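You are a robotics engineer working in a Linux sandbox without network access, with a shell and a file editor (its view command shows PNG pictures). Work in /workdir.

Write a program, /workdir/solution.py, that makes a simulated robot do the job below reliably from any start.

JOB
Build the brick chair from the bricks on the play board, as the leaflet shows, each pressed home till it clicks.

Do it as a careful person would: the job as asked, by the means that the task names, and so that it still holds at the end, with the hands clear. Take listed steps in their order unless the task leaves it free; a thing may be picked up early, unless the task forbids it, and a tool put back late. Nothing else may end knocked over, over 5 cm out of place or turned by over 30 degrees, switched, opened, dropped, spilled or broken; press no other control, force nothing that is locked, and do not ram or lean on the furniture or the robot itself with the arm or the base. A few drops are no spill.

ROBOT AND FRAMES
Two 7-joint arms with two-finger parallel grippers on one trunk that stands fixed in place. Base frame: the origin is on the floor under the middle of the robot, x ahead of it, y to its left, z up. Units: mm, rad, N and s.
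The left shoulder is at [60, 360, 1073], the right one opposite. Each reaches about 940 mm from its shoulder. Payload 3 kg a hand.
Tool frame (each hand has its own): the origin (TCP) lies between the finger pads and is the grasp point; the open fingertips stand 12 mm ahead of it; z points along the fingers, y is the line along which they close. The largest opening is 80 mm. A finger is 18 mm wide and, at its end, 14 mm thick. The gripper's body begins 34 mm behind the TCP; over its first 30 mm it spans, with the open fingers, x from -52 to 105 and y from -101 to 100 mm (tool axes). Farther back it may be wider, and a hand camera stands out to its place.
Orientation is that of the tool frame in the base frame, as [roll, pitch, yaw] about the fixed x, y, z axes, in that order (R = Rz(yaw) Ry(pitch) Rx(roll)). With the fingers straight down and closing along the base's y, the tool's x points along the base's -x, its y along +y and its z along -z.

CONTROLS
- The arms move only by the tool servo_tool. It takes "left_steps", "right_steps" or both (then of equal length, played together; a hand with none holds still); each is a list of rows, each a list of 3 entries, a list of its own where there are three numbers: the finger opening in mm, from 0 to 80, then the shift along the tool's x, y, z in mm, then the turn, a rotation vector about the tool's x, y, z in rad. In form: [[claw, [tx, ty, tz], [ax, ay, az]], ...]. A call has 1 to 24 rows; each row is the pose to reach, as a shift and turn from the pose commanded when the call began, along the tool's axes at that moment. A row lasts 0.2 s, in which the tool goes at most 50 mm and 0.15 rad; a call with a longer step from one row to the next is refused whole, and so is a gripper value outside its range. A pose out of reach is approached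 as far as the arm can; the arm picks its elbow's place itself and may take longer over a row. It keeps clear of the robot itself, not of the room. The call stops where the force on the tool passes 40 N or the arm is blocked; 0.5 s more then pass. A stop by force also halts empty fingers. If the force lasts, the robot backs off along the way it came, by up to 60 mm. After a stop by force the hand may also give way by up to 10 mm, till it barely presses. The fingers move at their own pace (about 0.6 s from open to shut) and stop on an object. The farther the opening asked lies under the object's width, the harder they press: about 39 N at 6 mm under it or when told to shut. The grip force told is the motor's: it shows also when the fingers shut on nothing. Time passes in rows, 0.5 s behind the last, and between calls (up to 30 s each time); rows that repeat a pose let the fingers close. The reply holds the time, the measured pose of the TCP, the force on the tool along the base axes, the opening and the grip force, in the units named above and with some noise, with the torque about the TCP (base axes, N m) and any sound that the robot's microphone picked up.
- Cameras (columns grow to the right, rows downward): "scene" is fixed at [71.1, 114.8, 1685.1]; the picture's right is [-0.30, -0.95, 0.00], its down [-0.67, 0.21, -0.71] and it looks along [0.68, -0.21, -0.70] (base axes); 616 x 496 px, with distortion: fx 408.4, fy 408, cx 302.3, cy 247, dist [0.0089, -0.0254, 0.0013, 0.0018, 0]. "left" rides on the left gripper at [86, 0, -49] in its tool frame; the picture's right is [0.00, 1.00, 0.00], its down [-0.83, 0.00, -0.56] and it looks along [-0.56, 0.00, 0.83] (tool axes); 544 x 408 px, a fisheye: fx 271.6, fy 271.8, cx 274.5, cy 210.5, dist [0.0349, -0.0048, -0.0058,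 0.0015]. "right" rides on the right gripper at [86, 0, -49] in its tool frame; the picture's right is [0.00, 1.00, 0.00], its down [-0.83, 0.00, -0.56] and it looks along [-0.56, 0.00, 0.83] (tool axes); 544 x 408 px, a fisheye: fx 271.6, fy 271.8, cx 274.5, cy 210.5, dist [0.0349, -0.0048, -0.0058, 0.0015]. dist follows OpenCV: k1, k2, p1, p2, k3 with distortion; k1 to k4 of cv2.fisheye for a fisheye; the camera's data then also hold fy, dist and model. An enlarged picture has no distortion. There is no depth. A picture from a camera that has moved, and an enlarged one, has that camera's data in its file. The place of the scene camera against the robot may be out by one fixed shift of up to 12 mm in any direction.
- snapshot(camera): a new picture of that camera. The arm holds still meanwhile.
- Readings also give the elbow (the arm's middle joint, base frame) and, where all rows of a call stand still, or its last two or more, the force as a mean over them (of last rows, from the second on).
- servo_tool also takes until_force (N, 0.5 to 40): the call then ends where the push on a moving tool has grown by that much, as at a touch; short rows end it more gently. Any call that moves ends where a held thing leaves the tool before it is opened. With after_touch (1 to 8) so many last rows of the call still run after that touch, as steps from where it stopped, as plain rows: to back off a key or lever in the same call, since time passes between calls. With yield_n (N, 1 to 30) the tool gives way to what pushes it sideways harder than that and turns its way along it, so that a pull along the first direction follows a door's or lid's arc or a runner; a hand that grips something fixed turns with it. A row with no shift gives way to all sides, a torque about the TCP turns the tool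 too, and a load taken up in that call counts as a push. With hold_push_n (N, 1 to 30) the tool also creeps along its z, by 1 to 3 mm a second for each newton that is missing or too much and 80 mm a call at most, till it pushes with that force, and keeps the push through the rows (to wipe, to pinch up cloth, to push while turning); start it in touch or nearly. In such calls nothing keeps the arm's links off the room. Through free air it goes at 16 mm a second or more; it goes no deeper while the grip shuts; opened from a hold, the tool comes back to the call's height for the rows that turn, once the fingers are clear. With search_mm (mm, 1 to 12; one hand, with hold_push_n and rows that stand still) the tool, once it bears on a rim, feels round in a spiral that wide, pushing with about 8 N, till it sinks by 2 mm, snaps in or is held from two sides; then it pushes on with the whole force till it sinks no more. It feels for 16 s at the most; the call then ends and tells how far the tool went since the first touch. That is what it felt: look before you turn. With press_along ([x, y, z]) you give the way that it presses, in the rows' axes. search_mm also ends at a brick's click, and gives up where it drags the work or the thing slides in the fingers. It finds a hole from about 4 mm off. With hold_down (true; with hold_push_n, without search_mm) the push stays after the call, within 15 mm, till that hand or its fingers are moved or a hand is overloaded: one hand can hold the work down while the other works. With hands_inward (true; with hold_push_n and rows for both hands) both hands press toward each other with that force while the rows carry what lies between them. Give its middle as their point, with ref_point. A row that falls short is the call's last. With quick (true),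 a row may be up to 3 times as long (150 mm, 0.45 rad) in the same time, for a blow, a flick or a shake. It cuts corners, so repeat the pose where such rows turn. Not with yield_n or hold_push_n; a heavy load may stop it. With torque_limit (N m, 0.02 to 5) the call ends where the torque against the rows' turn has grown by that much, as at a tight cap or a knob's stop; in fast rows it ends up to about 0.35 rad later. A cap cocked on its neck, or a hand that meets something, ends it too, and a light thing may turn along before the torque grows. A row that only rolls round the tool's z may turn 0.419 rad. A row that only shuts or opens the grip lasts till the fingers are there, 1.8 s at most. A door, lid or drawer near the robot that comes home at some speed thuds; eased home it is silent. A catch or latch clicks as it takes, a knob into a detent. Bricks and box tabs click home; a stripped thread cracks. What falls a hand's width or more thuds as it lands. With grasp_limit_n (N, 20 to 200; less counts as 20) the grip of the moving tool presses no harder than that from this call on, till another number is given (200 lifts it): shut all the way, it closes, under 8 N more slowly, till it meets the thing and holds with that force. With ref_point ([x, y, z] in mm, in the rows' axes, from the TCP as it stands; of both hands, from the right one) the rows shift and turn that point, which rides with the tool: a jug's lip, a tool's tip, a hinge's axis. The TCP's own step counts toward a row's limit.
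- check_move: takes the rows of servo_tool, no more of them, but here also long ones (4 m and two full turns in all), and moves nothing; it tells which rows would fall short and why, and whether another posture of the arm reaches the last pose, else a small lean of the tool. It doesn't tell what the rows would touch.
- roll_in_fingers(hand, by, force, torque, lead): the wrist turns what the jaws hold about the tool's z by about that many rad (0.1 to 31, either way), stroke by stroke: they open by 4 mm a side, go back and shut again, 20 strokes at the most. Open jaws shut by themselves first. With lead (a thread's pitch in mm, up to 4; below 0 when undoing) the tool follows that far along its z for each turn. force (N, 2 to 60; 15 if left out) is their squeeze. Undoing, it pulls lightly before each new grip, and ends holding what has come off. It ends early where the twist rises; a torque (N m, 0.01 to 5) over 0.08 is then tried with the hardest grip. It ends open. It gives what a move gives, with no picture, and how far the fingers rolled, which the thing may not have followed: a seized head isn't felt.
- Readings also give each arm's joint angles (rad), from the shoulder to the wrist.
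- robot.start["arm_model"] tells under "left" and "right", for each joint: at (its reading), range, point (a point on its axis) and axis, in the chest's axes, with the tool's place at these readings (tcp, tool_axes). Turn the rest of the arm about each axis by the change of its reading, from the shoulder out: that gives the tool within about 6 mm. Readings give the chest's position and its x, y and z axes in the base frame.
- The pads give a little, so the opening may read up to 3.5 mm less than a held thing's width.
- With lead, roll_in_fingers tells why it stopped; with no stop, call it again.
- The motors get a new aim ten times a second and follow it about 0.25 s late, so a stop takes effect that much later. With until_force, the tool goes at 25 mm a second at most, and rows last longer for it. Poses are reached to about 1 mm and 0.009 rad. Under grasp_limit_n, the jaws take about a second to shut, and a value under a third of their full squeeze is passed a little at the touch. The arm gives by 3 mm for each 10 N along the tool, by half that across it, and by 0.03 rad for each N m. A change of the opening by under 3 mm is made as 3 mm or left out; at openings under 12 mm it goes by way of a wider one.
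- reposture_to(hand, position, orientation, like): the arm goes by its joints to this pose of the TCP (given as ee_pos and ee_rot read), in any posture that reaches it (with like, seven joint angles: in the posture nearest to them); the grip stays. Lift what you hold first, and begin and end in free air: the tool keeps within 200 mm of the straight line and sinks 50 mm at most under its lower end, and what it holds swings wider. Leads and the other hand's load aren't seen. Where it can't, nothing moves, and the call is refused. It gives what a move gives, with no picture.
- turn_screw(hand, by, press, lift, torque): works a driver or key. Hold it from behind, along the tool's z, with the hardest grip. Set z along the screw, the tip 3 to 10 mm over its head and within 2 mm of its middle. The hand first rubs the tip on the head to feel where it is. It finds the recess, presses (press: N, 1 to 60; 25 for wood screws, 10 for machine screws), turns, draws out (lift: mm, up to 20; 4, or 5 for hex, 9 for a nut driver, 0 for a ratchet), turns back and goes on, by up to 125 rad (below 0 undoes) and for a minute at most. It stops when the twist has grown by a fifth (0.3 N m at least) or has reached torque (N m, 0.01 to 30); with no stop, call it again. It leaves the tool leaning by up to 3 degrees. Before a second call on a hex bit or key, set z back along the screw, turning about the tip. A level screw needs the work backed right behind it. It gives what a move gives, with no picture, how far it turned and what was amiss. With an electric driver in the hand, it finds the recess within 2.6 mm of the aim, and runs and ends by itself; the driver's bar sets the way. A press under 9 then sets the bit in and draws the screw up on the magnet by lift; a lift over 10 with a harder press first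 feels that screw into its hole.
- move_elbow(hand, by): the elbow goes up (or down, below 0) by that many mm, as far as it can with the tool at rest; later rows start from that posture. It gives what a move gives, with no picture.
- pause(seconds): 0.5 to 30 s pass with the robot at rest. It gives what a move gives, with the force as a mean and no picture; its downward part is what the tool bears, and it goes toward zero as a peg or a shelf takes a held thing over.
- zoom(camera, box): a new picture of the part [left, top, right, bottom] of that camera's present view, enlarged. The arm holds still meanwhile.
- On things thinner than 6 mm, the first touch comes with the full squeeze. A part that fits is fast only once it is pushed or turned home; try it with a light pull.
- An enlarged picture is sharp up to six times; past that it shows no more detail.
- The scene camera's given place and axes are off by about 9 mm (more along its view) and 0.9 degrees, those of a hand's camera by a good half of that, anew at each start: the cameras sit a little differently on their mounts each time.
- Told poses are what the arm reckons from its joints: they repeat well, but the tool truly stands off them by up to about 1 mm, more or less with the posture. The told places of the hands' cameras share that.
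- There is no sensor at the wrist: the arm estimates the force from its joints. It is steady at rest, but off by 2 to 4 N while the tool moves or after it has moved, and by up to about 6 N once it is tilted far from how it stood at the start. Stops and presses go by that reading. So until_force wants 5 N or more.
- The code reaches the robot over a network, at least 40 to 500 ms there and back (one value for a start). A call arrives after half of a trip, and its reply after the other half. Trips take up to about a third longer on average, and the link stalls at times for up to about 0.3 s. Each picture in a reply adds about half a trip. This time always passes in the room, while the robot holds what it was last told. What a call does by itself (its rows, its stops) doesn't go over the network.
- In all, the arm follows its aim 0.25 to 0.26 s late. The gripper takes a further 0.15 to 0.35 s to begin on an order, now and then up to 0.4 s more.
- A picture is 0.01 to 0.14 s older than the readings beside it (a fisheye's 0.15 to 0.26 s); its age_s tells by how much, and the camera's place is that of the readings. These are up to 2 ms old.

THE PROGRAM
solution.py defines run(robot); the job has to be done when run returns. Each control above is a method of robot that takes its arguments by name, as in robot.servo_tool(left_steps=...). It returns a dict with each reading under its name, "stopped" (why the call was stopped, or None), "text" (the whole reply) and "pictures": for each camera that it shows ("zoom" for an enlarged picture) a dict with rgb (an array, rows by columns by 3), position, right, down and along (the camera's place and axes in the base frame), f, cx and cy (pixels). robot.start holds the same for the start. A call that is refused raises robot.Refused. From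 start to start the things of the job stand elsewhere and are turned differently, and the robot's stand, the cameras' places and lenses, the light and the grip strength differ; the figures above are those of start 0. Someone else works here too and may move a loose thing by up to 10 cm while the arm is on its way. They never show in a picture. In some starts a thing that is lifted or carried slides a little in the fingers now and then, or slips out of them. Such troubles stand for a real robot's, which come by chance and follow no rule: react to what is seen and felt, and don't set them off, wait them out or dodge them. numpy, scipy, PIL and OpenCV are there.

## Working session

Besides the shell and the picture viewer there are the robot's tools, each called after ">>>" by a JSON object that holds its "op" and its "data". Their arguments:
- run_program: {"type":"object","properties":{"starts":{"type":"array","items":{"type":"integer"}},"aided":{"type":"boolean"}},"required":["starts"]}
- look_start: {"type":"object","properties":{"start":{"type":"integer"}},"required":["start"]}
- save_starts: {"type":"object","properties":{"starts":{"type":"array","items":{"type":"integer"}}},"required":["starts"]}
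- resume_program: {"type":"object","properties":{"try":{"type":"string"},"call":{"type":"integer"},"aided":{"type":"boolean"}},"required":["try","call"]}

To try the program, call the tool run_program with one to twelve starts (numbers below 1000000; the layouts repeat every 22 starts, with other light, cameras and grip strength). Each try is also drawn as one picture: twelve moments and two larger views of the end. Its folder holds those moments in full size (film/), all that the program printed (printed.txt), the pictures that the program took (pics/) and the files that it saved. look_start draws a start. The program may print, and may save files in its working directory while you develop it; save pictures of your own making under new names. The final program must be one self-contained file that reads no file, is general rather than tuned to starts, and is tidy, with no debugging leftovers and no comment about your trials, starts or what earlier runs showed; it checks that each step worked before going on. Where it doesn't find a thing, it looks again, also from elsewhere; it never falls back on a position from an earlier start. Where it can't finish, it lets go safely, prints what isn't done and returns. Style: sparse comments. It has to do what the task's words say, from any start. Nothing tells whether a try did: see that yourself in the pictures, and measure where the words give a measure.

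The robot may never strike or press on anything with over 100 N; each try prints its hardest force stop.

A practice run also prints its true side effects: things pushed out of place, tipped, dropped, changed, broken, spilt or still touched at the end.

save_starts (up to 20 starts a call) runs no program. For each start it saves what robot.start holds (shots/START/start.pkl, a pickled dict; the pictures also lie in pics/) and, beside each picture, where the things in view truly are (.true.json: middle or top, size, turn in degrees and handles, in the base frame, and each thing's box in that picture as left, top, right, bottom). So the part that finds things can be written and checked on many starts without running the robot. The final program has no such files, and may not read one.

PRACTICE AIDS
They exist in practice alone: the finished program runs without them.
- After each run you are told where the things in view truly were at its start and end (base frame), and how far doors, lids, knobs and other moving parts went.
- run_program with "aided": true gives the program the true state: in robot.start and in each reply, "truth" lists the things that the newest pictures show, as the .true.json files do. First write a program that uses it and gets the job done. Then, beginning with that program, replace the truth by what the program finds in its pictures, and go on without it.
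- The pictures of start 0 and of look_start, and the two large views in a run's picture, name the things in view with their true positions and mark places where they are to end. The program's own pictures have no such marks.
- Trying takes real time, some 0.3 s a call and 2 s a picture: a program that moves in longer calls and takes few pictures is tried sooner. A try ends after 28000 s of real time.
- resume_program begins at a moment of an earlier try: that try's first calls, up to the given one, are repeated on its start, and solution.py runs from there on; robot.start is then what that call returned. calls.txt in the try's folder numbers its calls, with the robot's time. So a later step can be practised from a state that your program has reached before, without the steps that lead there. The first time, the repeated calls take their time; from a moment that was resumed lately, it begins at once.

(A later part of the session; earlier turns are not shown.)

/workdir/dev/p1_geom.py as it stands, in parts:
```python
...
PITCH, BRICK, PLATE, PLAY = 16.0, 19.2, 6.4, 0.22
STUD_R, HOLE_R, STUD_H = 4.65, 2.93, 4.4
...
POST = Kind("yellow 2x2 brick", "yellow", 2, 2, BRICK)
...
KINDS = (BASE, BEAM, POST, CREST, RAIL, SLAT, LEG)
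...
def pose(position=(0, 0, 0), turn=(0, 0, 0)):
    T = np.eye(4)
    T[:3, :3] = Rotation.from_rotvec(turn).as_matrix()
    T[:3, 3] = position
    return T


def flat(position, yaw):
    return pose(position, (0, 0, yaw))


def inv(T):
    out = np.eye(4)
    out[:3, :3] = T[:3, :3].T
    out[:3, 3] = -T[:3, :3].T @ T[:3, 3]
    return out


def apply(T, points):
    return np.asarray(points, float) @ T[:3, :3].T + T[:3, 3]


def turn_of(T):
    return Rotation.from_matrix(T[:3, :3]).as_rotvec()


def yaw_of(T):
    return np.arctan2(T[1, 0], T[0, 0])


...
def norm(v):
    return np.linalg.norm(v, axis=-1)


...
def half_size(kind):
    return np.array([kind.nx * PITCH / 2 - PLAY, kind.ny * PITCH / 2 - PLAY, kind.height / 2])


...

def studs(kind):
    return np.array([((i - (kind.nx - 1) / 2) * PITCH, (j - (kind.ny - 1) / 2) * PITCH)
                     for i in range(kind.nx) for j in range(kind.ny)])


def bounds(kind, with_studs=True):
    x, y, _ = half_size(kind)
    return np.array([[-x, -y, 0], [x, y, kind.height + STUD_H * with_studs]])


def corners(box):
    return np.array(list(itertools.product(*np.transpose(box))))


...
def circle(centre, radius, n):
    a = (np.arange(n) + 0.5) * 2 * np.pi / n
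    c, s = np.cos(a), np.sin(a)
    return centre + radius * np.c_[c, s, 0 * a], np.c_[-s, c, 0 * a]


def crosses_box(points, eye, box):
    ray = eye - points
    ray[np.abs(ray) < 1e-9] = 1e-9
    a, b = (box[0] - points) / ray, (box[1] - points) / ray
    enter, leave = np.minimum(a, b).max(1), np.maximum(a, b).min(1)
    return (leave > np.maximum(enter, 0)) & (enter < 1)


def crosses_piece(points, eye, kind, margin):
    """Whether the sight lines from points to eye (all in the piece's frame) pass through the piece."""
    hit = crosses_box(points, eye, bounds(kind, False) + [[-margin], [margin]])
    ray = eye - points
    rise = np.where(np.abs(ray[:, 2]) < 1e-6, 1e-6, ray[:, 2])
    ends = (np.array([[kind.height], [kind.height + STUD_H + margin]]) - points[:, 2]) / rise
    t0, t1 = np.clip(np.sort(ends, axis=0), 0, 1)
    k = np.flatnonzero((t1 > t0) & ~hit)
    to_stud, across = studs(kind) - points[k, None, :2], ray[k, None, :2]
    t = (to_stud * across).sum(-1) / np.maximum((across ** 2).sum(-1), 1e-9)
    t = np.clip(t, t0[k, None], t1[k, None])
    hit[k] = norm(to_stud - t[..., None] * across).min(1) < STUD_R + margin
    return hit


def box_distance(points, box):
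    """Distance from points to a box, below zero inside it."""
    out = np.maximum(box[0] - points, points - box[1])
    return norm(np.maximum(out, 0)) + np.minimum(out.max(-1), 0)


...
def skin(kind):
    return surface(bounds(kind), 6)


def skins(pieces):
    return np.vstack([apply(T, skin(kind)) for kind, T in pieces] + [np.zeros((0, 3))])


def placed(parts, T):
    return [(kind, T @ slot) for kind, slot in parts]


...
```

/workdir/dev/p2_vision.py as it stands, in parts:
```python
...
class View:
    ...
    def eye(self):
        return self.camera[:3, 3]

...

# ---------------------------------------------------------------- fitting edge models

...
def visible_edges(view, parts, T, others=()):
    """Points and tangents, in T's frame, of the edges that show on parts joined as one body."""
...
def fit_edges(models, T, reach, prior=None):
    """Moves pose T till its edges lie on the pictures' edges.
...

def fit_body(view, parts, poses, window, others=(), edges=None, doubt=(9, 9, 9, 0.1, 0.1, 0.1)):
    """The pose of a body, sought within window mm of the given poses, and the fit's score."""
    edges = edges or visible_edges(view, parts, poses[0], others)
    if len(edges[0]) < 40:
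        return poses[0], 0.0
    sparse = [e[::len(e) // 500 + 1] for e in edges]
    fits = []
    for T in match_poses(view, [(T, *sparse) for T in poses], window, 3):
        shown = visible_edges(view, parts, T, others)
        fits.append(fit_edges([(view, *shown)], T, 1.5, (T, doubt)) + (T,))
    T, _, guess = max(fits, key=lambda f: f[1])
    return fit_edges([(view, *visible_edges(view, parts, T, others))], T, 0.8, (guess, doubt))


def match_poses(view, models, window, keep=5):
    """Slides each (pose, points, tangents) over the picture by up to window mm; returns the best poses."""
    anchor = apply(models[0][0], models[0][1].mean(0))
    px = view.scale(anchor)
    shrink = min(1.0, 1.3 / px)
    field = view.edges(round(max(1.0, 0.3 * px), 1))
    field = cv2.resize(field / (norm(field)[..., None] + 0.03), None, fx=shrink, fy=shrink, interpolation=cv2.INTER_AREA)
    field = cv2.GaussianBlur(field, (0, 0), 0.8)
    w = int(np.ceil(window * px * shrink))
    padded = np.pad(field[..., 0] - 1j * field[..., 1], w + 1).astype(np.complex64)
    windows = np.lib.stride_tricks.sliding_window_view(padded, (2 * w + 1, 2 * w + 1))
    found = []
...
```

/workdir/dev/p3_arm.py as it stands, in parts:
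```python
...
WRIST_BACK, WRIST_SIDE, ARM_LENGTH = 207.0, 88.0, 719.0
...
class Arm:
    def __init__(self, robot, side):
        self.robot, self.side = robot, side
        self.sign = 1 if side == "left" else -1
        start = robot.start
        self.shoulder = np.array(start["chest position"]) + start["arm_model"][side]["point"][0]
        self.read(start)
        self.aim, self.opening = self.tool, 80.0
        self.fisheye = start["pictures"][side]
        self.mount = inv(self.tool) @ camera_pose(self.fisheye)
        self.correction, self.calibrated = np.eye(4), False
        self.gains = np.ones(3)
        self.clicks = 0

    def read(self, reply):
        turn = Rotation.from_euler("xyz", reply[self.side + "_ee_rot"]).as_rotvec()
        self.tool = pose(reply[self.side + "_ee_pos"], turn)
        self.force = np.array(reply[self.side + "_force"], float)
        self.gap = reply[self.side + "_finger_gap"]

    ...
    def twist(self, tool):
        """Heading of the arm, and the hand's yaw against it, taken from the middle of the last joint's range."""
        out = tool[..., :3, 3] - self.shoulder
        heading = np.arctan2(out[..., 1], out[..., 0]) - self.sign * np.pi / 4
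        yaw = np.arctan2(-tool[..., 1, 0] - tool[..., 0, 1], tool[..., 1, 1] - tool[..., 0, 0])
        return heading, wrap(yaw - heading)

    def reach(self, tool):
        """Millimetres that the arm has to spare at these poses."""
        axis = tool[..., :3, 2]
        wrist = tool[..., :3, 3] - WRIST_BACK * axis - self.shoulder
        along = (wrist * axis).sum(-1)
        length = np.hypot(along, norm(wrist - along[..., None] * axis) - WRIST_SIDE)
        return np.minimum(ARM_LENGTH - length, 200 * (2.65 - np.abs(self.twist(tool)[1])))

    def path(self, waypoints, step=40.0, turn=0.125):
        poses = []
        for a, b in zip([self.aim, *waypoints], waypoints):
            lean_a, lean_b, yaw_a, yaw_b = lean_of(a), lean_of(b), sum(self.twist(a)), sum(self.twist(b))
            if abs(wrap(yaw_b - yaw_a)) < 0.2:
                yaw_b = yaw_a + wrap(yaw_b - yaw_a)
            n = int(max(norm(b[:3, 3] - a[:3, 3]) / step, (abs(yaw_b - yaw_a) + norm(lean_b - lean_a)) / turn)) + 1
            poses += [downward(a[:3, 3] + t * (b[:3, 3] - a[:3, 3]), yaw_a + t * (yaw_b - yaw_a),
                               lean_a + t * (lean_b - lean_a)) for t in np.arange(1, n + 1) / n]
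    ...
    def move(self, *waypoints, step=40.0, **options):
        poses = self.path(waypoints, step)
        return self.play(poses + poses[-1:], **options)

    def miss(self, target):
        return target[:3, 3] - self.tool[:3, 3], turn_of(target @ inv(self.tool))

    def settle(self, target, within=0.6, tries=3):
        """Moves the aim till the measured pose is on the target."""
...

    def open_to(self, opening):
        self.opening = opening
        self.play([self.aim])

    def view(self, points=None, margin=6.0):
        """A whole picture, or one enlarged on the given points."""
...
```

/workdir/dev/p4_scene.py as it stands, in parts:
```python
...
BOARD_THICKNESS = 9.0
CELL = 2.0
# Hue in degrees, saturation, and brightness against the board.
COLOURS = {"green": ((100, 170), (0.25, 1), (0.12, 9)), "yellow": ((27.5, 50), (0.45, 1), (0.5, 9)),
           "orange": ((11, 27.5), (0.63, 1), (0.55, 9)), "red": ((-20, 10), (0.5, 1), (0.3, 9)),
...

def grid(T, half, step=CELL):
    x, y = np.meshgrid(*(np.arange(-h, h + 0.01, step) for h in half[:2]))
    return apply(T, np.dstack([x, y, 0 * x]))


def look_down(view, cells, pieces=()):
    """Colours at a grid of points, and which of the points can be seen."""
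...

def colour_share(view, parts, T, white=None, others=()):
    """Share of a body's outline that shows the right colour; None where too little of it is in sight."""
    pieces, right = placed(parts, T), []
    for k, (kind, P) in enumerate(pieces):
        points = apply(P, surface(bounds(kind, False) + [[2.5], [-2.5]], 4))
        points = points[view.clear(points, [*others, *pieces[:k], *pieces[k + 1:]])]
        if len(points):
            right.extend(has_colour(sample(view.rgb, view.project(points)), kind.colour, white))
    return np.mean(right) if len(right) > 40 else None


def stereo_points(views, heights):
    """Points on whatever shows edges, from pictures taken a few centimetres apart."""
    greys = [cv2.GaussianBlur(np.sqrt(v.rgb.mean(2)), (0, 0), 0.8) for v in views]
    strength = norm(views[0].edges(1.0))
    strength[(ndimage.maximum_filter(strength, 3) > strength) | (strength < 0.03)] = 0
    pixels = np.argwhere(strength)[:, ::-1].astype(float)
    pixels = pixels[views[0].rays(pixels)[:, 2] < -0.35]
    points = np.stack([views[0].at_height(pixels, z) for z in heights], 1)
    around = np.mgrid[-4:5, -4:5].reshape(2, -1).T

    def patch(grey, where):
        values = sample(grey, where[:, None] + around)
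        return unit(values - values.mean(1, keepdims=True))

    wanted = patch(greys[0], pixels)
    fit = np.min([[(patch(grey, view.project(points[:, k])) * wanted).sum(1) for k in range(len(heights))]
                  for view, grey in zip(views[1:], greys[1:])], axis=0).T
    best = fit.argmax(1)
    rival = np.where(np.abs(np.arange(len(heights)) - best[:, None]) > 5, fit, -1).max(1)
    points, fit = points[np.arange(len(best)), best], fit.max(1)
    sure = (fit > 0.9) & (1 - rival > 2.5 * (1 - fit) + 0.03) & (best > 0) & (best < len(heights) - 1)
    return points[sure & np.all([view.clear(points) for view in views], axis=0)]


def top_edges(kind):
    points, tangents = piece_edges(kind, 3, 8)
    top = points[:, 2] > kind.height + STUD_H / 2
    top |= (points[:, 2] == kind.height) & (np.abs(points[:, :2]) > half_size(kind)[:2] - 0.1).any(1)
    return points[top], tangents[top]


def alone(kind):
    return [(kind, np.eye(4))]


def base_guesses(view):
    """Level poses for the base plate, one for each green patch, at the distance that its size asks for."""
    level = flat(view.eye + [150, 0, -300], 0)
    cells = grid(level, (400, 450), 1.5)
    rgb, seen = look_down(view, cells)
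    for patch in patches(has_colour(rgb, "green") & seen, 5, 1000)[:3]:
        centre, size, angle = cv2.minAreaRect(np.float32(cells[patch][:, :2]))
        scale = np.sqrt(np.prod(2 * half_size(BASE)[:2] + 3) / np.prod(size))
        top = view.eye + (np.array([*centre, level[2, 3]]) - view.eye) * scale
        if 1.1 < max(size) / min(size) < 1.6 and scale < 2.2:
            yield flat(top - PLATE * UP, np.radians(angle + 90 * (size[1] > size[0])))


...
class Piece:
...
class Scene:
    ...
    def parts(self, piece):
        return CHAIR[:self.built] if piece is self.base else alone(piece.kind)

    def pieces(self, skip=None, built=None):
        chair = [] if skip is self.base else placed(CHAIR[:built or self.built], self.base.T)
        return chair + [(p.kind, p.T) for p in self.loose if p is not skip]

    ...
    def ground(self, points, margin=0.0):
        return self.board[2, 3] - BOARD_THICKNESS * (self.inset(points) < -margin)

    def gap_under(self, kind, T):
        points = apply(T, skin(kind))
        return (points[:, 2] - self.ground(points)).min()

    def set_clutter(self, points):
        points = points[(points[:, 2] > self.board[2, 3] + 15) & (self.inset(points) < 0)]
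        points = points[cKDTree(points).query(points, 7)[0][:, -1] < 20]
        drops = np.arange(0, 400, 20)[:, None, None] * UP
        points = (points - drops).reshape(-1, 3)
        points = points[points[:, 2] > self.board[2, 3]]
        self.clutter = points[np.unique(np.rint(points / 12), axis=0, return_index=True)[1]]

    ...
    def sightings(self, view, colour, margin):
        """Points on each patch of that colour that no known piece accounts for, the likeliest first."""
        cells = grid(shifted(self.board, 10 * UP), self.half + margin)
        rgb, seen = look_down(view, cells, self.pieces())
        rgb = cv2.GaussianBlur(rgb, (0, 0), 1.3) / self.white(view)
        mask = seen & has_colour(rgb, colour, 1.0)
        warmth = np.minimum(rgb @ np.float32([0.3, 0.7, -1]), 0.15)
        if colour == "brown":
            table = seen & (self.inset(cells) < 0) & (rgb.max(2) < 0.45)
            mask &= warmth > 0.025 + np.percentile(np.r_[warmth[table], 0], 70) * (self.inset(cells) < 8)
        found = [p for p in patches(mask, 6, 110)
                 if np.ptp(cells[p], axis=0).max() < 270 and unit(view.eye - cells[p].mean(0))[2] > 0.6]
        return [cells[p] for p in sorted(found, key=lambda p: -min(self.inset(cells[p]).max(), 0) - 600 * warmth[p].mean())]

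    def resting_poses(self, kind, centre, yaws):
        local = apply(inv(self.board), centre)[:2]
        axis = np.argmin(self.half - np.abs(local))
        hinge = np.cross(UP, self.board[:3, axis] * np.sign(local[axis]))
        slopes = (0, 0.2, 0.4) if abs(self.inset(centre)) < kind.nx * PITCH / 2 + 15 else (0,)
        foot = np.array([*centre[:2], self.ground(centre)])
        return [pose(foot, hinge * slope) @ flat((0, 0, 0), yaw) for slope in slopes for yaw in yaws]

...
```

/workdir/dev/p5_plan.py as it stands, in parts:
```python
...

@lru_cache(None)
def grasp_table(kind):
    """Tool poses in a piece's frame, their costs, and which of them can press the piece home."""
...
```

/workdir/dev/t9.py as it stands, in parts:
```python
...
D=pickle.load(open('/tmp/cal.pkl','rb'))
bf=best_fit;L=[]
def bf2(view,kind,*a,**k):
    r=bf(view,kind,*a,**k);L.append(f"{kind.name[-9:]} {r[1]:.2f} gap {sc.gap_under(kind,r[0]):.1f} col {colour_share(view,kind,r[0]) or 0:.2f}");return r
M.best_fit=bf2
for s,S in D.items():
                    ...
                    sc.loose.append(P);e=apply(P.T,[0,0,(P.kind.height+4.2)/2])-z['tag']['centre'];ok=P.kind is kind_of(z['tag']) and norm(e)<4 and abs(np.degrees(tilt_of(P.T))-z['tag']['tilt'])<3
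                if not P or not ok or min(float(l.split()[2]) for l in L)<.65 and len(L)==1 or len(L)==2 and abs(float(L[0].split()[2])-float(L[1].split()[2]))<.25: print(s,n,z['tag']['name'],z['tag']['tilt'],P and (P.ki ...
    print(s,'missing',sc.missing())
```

```bash
cd /workdir/runs/; grep -n "" 012_start18/log.txt | awk -F: '/> pick/{f=1} f' | cut -d: -f2- | grep -v "rows 2 err" | head -62 | cut -c1-230
```

```text
> pick [built 1, cpu 19] G(brown 2x2 brick [767.27 200.42 789.02] y75.4 t[ 0.16 -0.46] left cost 3 open 46 direct True lean [0.46 0.16] spare 78) 
    #69 l servo t78.8 [767.  200.4 857. ] F[ 0.2 -0.7 -0.7] g50.0 rows 9 err [-0.31  0.17 -0.32] 7    
   fit #71 locate brown 2x2 brick+0 w5 s=0.87 [769.11 199.07 789.29] y75.5 t[0.   0.06] d[ 1.84 -1.34  0.27]
    #74 l servo t84.0 [769.1 198.4 807.3] F[-0.6 -1.   0. ] g46.0 rows 8 err [-0.01 -0.7  -0.29] 8 {'until_force': 9}   
    #75 l servo t85.7 [769.1 198.4 807.4] F[-0.6 -0.8  0.5] g30.8 rows 1 err [-0.01 -0.7  -0.19] 7    
    #76 l servo t87.1 [769.2 198.5 856.8] F[ 0.4 -0.3 -0.9] g30.8 rows 4 err [ 0.1  0.1 -0.6] 0    
   fit #78 measure_held brown 2x2 brick+0 w4 s=0.75 [769.51 198.48 839.  ] y-14.8 t[ 0.17 -0.31] d[ 0.35 -0.14  0.38]
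> mount [built 1, cpu 20]
    #80 l servo t90.6 [659.8  16.3 839.6] F[ 0.7 -0.2 -1.8] g30.8 rows 7 err [-0.15 -0.46  0.02] 5    
   fit #82 measure_held brown 2x2 brick+0 w4 s=0.76 [660.    16.94 821.94] y-37.7 t[ 0.21 -0.16] d[-0.06  0.03 -0.06]
   fit #84 locate green base plate+0 w5 s=0.74 [665.33  73.18 789.96] y52.2 t[ 0.11 -0.29] d[ 1.14 -0.9   2.49]
    #85 l servo t94.7 [661.2  15.6 819.3] F[ 0.4  0.2 -0.6] g30.8 rows 4 err [ 0.15 -0.13 -0.57] 4    
X 1 brown 2x2 brick l off 0.9 [-0.16 -0.94  6.63] [ 0.1  -0.76  4.03] 2N -> [-2.68 -0.85  4.02] 17s click 0 
X   ramp [-1.76 -0.39  3.82] [-7.4  2.2 27.5] 0
    #98 l servo t124.3 [658.7  18.9 837.7] F[ 0.2  0.6 -0.2] g6.3 rows 3 err [-0.6  2.4 -5. ] 3   stopped in row 3 (left hand): the held thing left the tool; the commanded pose is now the measured one 
!! Trying again: the brown 2x2 brick is no longer between the fingers
> search [built 1, cpu 20] [661.   15.8 841.7]
    #102 l servo t127.3 [ 617.8   40.9 1030. ] F[-0.5 -0.6 -0.3] g79.8 rows 6 err [0.19 0.25 0.65] 2    
    #105 l servo t129.4 [ 722.9   63.8 1065. ] F[ 0.1  0.7 -1.4] g79.8 rows 4 err [-0.06 -0.35 -0.52] 3    
    #108 l servo t132.1 [ 555.4  227.2 1038.1] F[ 1.5 -1.4  0.2] g79.8 rows 7 err [0.42 0.22 0.55] 3    
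    #111 l servo t134.3 [430.8 189.4 978.4] F[0.7 0.  0.1] g79.8 rows 5 err [-0.14 -0.19 -0.07] 2    
   fit #113 identify brown 2x2 brick+0 w64 s=0.22 [470.23 332.08 775.75] y47.1 t[ 1.67 -1.76] d[ 54.75 -39.69  -2.72]
    #115 l servo t137.8 [600.7 357.1 983.3] F[-0.1  0.7 -0.2] g79.8 rows 7 err [0.74 0.21 0.57] 4    
   fit #117 identify brown 2x2 brick+0 w43 s=0.20 [523.67 516.16 800.14] y41.5 t[0.69 1.88] d[ 6.4  30.68 21.67]
    #119 l servo t141.2 [758.9 241.5 993.1] F[ 0.2 -0.7 -1.2] g79.8 rows 6 err [-0.16 -0.31 -0.61] 4    
    #122 l servo t143.5 [781.2 135.2 989.3] F[-1.5 -0.5 -1.6] g79.8 rows 4 err [-0.07 -0.56 -0.84] 3    
    #125 l servo t146.4 [694.2 -53.7 981.6] F[-0.4 -0.8 -0.1] g79.8 rows 7 err [-0.41 -0.24  0.41] 4    
    #128 l servo t149.1 [580.1  58.3 996.8] F[-0.9 -1.6  0. ] g79.8 rows 6 err [ 0.15  0.14 -0.08] 2    
> pick [built 1, cpu 27] G(brown 2x2 brick [421.55 179.82 785.92] y38.3 t[0.28 2.55] right cost 3 open 46 direct True lean [-2.55  0.28] spare 145) 
    #131 l servo t153.8 [ 330.3  479.5 1177.7] F[-0.8 -1.3 -0.5] g79.8 rows 15 err [ 0.4 -0.5 -0.4] 3    
    #133 r servo t159.8 [ 421.   180.7 1034.5] F[-0.5  1.7 -0.2] g50.0 rows 24 err [-0.79 -0.05  0.36] 4    
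    #134 r servo t161.6 [421.2 181.1 853.9] F[-0.5  1.5  1.1] g50.0 rows 6 err [-0.59  0.35 -0.3 ] 4    
   fit #136 locate brown 2x2 brick+0 w5 s=0.85 [420.17 184.55 789.25] y38.0 t[ 0.1  -0.13] d[-1.38  4.73  3.33]
    #139 r servo t166.2 [419.7 184.5 807.3] F[0.5 2.  2.7] g46.0 rows 8 err [-0.5  -0.01 -0.25] 4 {'until_force': 9}   
    #140 r servo t167.9 [419.7 184.5 807.3] F[0.5 2.  2.7] g30.8 rows 1 err [-0.5  -0.01 -0.25] 4    
    #141 r servo t169.3 [419.5 184.6 857.3] F[ 0.2 -0.6  0.8] g30.8 rows 4 err [-0.2  0.1 -0. ] 2    
   fit #143 measure_held brown 2x2 brick+0 w4 s=0.75 [419.5  184.63 839.52] y128.1 t[-0.12  0.24] d[-0.62  0.52  0.72]
> mount [built 1, cpu 28]
    #145 r servo t173.8 [660.8  15.3 841.8] F[-0.5  1.   0.9] g30.6 rows 12 err [-0.14  0.33  0.39] 3    
   fit #147 measure_held brown 2x2 brick+0 w4 s=0.79 [660.85  15.99 819.7 ] y52.1 t[-1.36 -1.87] d[ 0.11  0.15 -4.49]
   fit #149 locate green base plate+0 w5 s=0.16 [662.44  69.46 790.43] y52.8 t[-1.88  1.4 ] d[-2.89 -3.72  0.47]
   fit #149 locate green base plate+0 w18 s=0.36 [671.25  66.83 789.06] y59.6 t[0.03 0.22] d[ 5.93 -6.35 -0.9 ]
!! Trying again: the chair is not where it was seen
> search [built 1, cpu 28] [665.33  73.18 789.96]
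    #151 r servo t178.7 [ 624.    44.9 1019.5] F[-0.4  0.8  0.9] g30.6 rows 6 err [-0.66  0.81  0.53] 5    
   fit #153 identify brown 2x2 brick+0 w16 s=0.83 [688.14  -0.3  799.18] y59.6 t[-0.97 -2.17] d[-4.99  0.87 11.72]
   fit #154 identify brown 2x2 brick+0 w64 s=0.25 [796.71 275.73 815.31] y9.6 t[16.58 19.67] d[41.6  -6.18 27.84]
    #156 r servo t182.9 [ 724.6  -14.2 1067. ] F[ 0.3 -1.1  0.1] g30.6 rows 5 err [-0.7  -0.16  0.11] 2    
   fit #158 identify red 2x6 plate+0 w16 s=0.77 [725.35 295.26 786.15] y48.6 t[ 0.19 -0.3 ] d[ 0.49  6.05 -1.31]
   fit #159 identify brown 2x2 brick+0 w64 s=0.00 [919.79 131.69 740.17] y65.9 t[0. 0.] d[-27.63 -25.09 -38.3 ]
    #161 r servo t187.3 [ 567.9  178.1 1057.1] F[-0.6  0.   0. ] g30.6 rows 8 err [-0.99  0.41  0.12] 8    
   fit #163 identify brown 2x2 brick+0 w64 s=0.34 [664.1  374.67 739.61] y43.2 t[14.23 16.59] d[-31.34 -26.43 -38.85]
   fit #164 identify brown 2x2 brick+0 w20 s=0.18 [487.12 329.24 770.91] y45.1 t[-0.73 -0.61] d[ -8.36 -15.83  -7.56]
   fit #165 identify brown 2x2 brick+0 w21 s=0.21 [923.49 247.32 799.03] y80.7 t[-0.48 -1.22] d[15.01 -1.63 20.56]
    #167 r servo t191.3 [445.1 129.6 989.6] F[0.5 1.7 0.3] g30.6 rows 5 err [-0.33  0.16  0.47] 3    
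   fit #169 identify brown 2x2 brick+0 w64 s=0.13 [422.91 369.7  824.3 ] y55.4 t[ 0.86 -0.34] d[ 6.13 34.02 45.84]
    #171 r servo t195.7 [541.1 225.7 999. ] F[-0.6  1.3  0. ] g30.6 rows 5 err [-0.8   0.33 -0.11] 5    
   fit #173 identify yellow 2x8 brick+0 w57 s=0.37 [595.66 209.15 788.73] y121.2 t[ 0.01 -0.11] d[ 18.57 -27.23   1.26]
   fit #173 identify yellow 2x2 brick+0 w14 s=0.87 [579.18 236.46 788.56] y31.2 t[-0.1   0.18] d[2.09 0.08 1.1 ]
   fit #174 identify red 2x6 plate+0 w21 s=0.66 [619.31 327.77 787.78] y35.6 t[-0.01 -0.02] d[11.04  9.3   0.31]
   fit #175 identify red 2x6 plate+0 w17 s=0.77 [726.6  294.5  787.56] y48.8 t[-0.04  0.24] d[8.49 5.2  0.09]
   fit #176 identify brown 2x2 brick+0 w64 s=0.18 [724.19 417.98 806.91] y28.0 t[-0.77 -1.13] d[ 42.09 -10.58  28.45]
```

```bash
cd /workdir/runs/; awk '/> pick \[built 6/{f=1} /X 6/{f=0} f' 012_start4/log.txt | grep -v "rows 2 err" | cut -c1-200 | tail -22; grep -A3 "no free way" 012_start4/log.txt | head -6 | cut -c1-420
```

```text
> pick [built 6, cpu 27] G(yellow 2x8 brick [ 821.13 -102.75  787.21] y155.6 t[-0.19 -0.26] right cost 13 open 46 direct True lean [-3.29 -8.01] spare 24) 
    #220 l servo t329.9 [ 336.4  484.2 1175.4] F[-1.6  1.   0.4] g36.0 rows 21 err [ 6.1  4.3 -2.6] 13    
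    #222 r servo t334.6 [ 819.7 -101.9  856. ] F[-1.  -1.8  1.1] g50.0 rows 19 err [-0.43  0.54 -0.12] 7    
   fit #224 locate yellow 2x8 brick+0 w5 s=0.82 [ 822.09 -101.11  790.93] y155.6 t[ 0.19 -0.35] d[0.96 1.64 3.72]
    #227 r servo t340.3 [820.8 -99.9 809.7] F[ 0.9 -1.2  1.3] g45.9 rows 8 err [-0.42  0.92 -0.15] 5 {'until_force': 9}   
    #228 r servo t342.1 [ 820.8 -100.   809.7] F[ 0.8 -1.   1.2] g30.9 rows 1 err [-0.42  0.82 -0.15] 5    
    #229 r servo t343.6 [820.3 -99.2 859.8] F[ 0.4 -0.5  1.3] g30.9 rows 4 err [-0.5  0.8  0.1] 0    
   fit #231 measure_held yellow 2x8 brick+0 w4 s=0.75 [822.34 -99.93 841.14] y-24.4 t[ 0.27 -0.22] d[ 0.76 -0.5  -0.06]
> mount [built 6, cpu 28]
    #233 r servo t348.9 [547.3  -4.6 861.3] F[ 1.5 -1.   1.2] g30.9 rows 14 err [-0.65 -0.22 -0.21] 3    
   fit #235 measure_held yellow 2x8 brick+0 w4 s=0.77 [549.18  -2.63 842.55] y44.3 t[-0.26 -0.02] d[-0.06 -0.05  0.01]
   fit #237 locate green base plate+5 w5 s=0.56 [576.53 -21.75 790.61] y44.1 t[0.22 0.27] d[4.17 3.67 1.51]
   fit #241 measure_held yellow 2x8 brick+0 w4 s=0.77 [553.62   1.02 843.59] y44.3 t[0.34 0.38] d[-0.01 -0.    0.  ]
   fit #243 locate green base plate+5 w5 s=0.57 [576.35 -21.72 790.65] y44.1 t[0.23 0.25] d[-0.18  0.02  0.04]
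    #244 r servo t358.6 [552.   -0.5 841.1] F[ 0.2 -0.1  2.3] g30.9 rows 4 err [-0.55 -0.08  0.04] 2    
!! Trying again: the right hand finds no free way
> pick [built 13, cpu 48] G(yellow 2x2 brick [828.47  28.45 787.21] y39.2 t[-0.18 -0.26] right cost 93 open 46 direct False lean [ 16.56 -20.16] spare 15) 
    #483 r check tNone [ 331.1 -480.2 1178.2] F[ 1.2 -0.5  2.5] g49.6     right hand would fall short: row 15, 16, 17, 18 (row 15: joint 7 at its end (1 is at the shoulder); short by 5.0 mm and 0.716 rad; another posture of the arm reaches the last pose)
    #484 r check tNone [ 331.1 -480.2 1178.2] F[ 1.2 -0.5  2.5] g49.6     right hand would fall short: row 16, 17, 18, 19, 20, 21, 22, 23 (row 16: joint 7 at its end (1 is at the shoulder); short by 5.0 mm and 0.838 rad; another posture of the arm reaches the last pose)
--
!! Trying again: the right hand finds no free way
```

```bash
cd /workdir/dev; python3 - <<'E'
import re
def cut(s,a,b): 
    i=s.index(a);j=s.index(b,i) if b else len(s);return s[:i],s[i:j],s[j:]
p1=open('p1_geom.py').read();p2=open('p2_vision.py').read();p3=open('p3_arm.py').read();p4=open('p4_scene.py').read();p5=open('p5_plan.py').read()
# geometry
a,_,b=cut(p1,'def crosses_piece','def box_distance')
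p1=a+'''def crosses_piece(points, eye, kind, margin):
    """Whether the sight lines from points to eye (all in the piece's frame) pass through the piece."""
    hit = crosses_box(points, eye, bounds(kind, False) + [[-margin], [margin]])
    k = np.flatnonzero(crosses_box(points, eye, bounds(kind) + [[-margin], [margin]]) & ~hit)
    points, ray = points[k], eye - points[k]
    rise = np.where(np.abs(ray[:, 2]) < 1e-6, 1e-6, ray[:, 2])
    ends = (np.array([[kind.height], [kind.height + STUD_H + margin]]) - points[:, 2]) / rise
    t0, t1 = np.clip(np.sort(ends, axis=0), 0, 1)[..., None]
    to_stud, across = studs(kind) - points[:, None, :2], ray[:, None, :2]
    t = np.clip((to_stud * across).sum(-1) / np.maximum((across ** 2).sum(-1), 1e-9), t0, t1)
    hit[k] = (norm(to_stud - t[..., None] * across) < STUD_R + margin).any(1)
    return hit


'''+b
p1=p1.replace("def studs(kind)","@lru_cache(None)\ndef studs(kind)")
a,al,b=cut(p4,'def alone(','def base_guesses');p4=a+b
p1=p1.replace("def placed(",al+"def placed(")
a,col,b=cut(p4,'# Hue in degrees','def grid(');p4=a+"\n\n"+b
a,cs,b=cut(p4,'def colour_share','def stereo_points');p4=a+b
p2=p2.replace("# ---------------------------------------------------------------- fitting edge models",col+cs+"# ---------------------------------------------------------------- fitting edge models")
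a,_,b=cut(p2,'def fit_body','def match_poses')
p2=a+'''def fit_body(view, parts, poses, window, others=(), edges=None, doubt=(9, 9, 9, 0.1, 0.1, 0.1)):
    """The pose of a body, sought within window mm of the given poses, and the fit's score."""
    def fit(T, reach):
        return fit_edges([(view, *visible_edges(view, parts, T, others))], T, reach, (T, doubt))

    def merit(found):
        return found[1] + 0.5 * (colour_share(view, parts, found[0], others=others) or 0)

    edges = edges or visible_edges(view, parts, poses[0], others)
    if len(edges[0]) < 40:
        return poses[0], 0.0
    sparse = [e[::len(e) // 500 + 1] for e in edges]
    fits = [fit(T, 1.5) for T in match_poses(view, [(T, *sparse) for T in poses], window, 2)]
    best = fit(max(fits, key=lambda f: f[1])[0], 0.8)
    # Studs repeat, so a fit may sit a whole stud off.
    steps = [side * PITCH * np.eye(3)[k] for k, n in enumerate(parts[0][0][2:4]) if n > 2 for side in (1, -1)]
    for _ in range(4 if steps else 0):
        rival = max((fit(best[0] @ pose(step), 0.8) for step in steps), key=merit)
        if merit(rival) < merit(best) + 0.01:
            break
        best = rival
    return best


'''+b
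# arm
p3=p3.replace("        self.clicks = 0\n","        self.clicks, self.shunned = 0, []\n")
p3=p3.replace('''        return np.minimum(ARM_LENGTH - length, 200 * (2.65 - np.abs(self.twist(tool)[1])))
''','''        return np.minimum(ARM_LENGTH - length, 200 * (2.65 - np.abs(self.twist(tool)[1])))

    def prospect(self, tool):
        """As reach, but with none to spare near poses that have led to trouble."""
        spare = self.reach(tool)
        for T in self.shunned:
            alike = (norm(tool[..., :2, 3] - T[:2, 3]) < 25) & ((tool[..., :3, :3] * T[:3, :3]).sum((-1, -2)) > 2.9)
            spare = np.where(alike, -1, spare)
        return spare
''')
a,_,b=cut(p3,'    def miss(','    def open_to')
p3=a+'''    def settle(self, target, point=(0, 0, 0), within=0.3, tries=3):
        """Moves the aim till the measured yaw, and the place of a point in the tool frame, are the target's."""
        for _ in range(tries):
            shift, yaw = apply(target, point) - apply(self.tool, point), turn_of(target @ inv(self.tool))[2]
            if norm(shift * [1, 1, 0.35]) < within and abs(yaw) < within / 60:
                break
            self.move(flat(self.aim[:3, 3] + 0.85 * shift, 0.7 * yaw) @ pose(turn=turn_of(self.aim)))

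'''+b
open('p3_arm.py','w').write(p3)
# scene
a,_,b=cut(p4,'    def gap_under','    def set_clutter')
p4=a+'''    def support(self, points, skip=None, margin=0.0):
        """Height of whatever lies under the points."""
        z = self.ground(points, margin)
        for kind, T in self.pieces(skip):
            box = np.array([f(apply(pose(turn=(0, 0, -yaw_of(T))) @ T, corners(bounds(kind))), axis=0) for f in (np.min, np.max)])
            local = apply(pose(turn=(0, 0, -yaw_of(T))), points)
            over = (box_distance(local[..., :2], box[:, :2]) < margin) & (points[..., 2] > box[0, 2] + 2)
            z = np.where(over, np.maximum(z, box[1, 2]), z)
        return z

    def misfit(self, kind, T):
        """Millimetres by which a piece at that pose would float, or sink into what is under it."""
        points = apply(T, skin(kind))
        gap = (points[:, 2] - self.support(points, margin=-2)).min()
        on_studs = points[:, 2].min() > self.board[2, 3] + 4
        return max(gap, -gap - STUD_H * on_studs, 0)

'''+b
p4=p4.replace("        rgb, seen = look_down(view, cells, self.pieces())\n        rgb = cv2.G","        alike = (colour, \"yellow\", \"orange\") if colour == \"brown\" else (colour,)\n        rgb, seen = look_down(view, cells, [p for p in self.pieces() if p[0].colour in alike])\n        rgb = cv2.G")
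a,_,b=cut(p4,'    def resting_poses',None)
p4=a+'''    def levels(self, eye, point):
        """Where along a sight line a piece could lie: on the ground, or on the pieces that the line passes over."""
        heights = self.board[2, 3] + np.arange(10, 140, 4.0)
        line = eye + (point - eye) * ((heights - eye[2]) / (point[2] - eye[2]))[:, None]
        under = self.support(line, margin=-4)
        resting = line[(np.abs(heights - under - 12) <= 2) & (under > self.board[2, 3])]
        return [np.r_[point[:2], self.ground(point) + 12], *resting]

    def identify(self, view, colour, patch):
        """The piece that an enlarged picture shows at a coloured patch, or None."""
        found, others = [], self.pieces()
        radius, edges = norm(patch - patch.mean(0)).max(), top_edges(POST)
        for centre in self.levels(view.eye, patch.mean(0)):
            squares = [(pose(centre, slope) @ flat((0, 0, -10), yaw), *edges)
                       for slope in SLOPES for yaw in np.arange(0, np.pi / 2, 0.1)]
            probes = [fit_edges([(view, *edges)], T, 1.2, (T, [9] * 3 + [0.1] * 3))
                      for T in match_poses(view, squares, 12 + radius / 4, 3)]
            grain = pose(centre, turn_of(max(probes, key=lambda f: f[1])[0]))
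            for kind in (k for k in KINDS[1:] if k.colour == colour):
                window = 14 + min(abs(radius - norm(half_size(kind)[:2])), 50)
                poses = [grain @ pose((0, 0, -10), (0, 0, yaw)) @ pose(turn=(0, pitch, spin))
                         for yaw in (0, np.pi / 2)[:1 + (kind.nx > 2)]
                         for pitch in (0, -0.05, 0.05) for spin in (0, -0.025, 0.025)]
                T, score = fit_body(view, alone(kind), poses, window, edges=top_edges(kind))
                score -= 0.015 * max(self.misfit(kind, T) - 3, 0)
                fresh = box_distance(apply(inv(T), skins(others)), bounds(kind, False)).min() > -8
                if score > 0.5 and fresh and (colour_share(view, alone(kind), T) or 0) > 0.45:
                    found.append((score + 0.15 * (kind.nx > 2), Piece(kind, T)))
        return max(found, key=lambda f: f[0])[1] if found else None
'''
p4=p4.replace("CELL = 2.0\n","CELL = 2.0\nSLOPES = [np.zeros(3), *circle(np.zeros(3), 0.22, 6)[0], *circle(np.zeros(3), 0.45, 10)[0]]\n")
open('p1_geom.py','w').write(p1);open('p2_vision.py','w').write(p2);open('p4_scene.py','w').write(p4)
s=open('t9.py').read()
s=s.replace("bf=best_fit","bf=fit_body").replace("M.best_fit","M.fit_body").replace("def bf2(view,kind,*a,**k):\n    r=bf(view,kind,*a,**k);","def bf2(view,parts,*a,**k):\n    kind=parts[0][0];r=bf(view,parts,*a,**k);").replace("sc.gap_under(","sc.misfit(").replace("colour_share(view,kind,","colour_share(view,parts,")
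s=s.replace("if not P or not ok or min","if not P or not ok and norm(e)>5 or not ok and z['tag']['tilt'] or 0 and min").replace(" or len(L)==2 and abs"," and len(L)==2 and abs")
open('t9.py','w').write(s)
E
time OMP_NUM_THREADS=1 python3 t9.py
```

```text
7 missing Counter()
13 1 distractor red [474.42 -47.   798.6 ] 144 -3
13 missing Counter()
15 missing Counter()
19 missing Counter()
real	0m38.203s
user	0m35.835s
sys	0m2.255s
```

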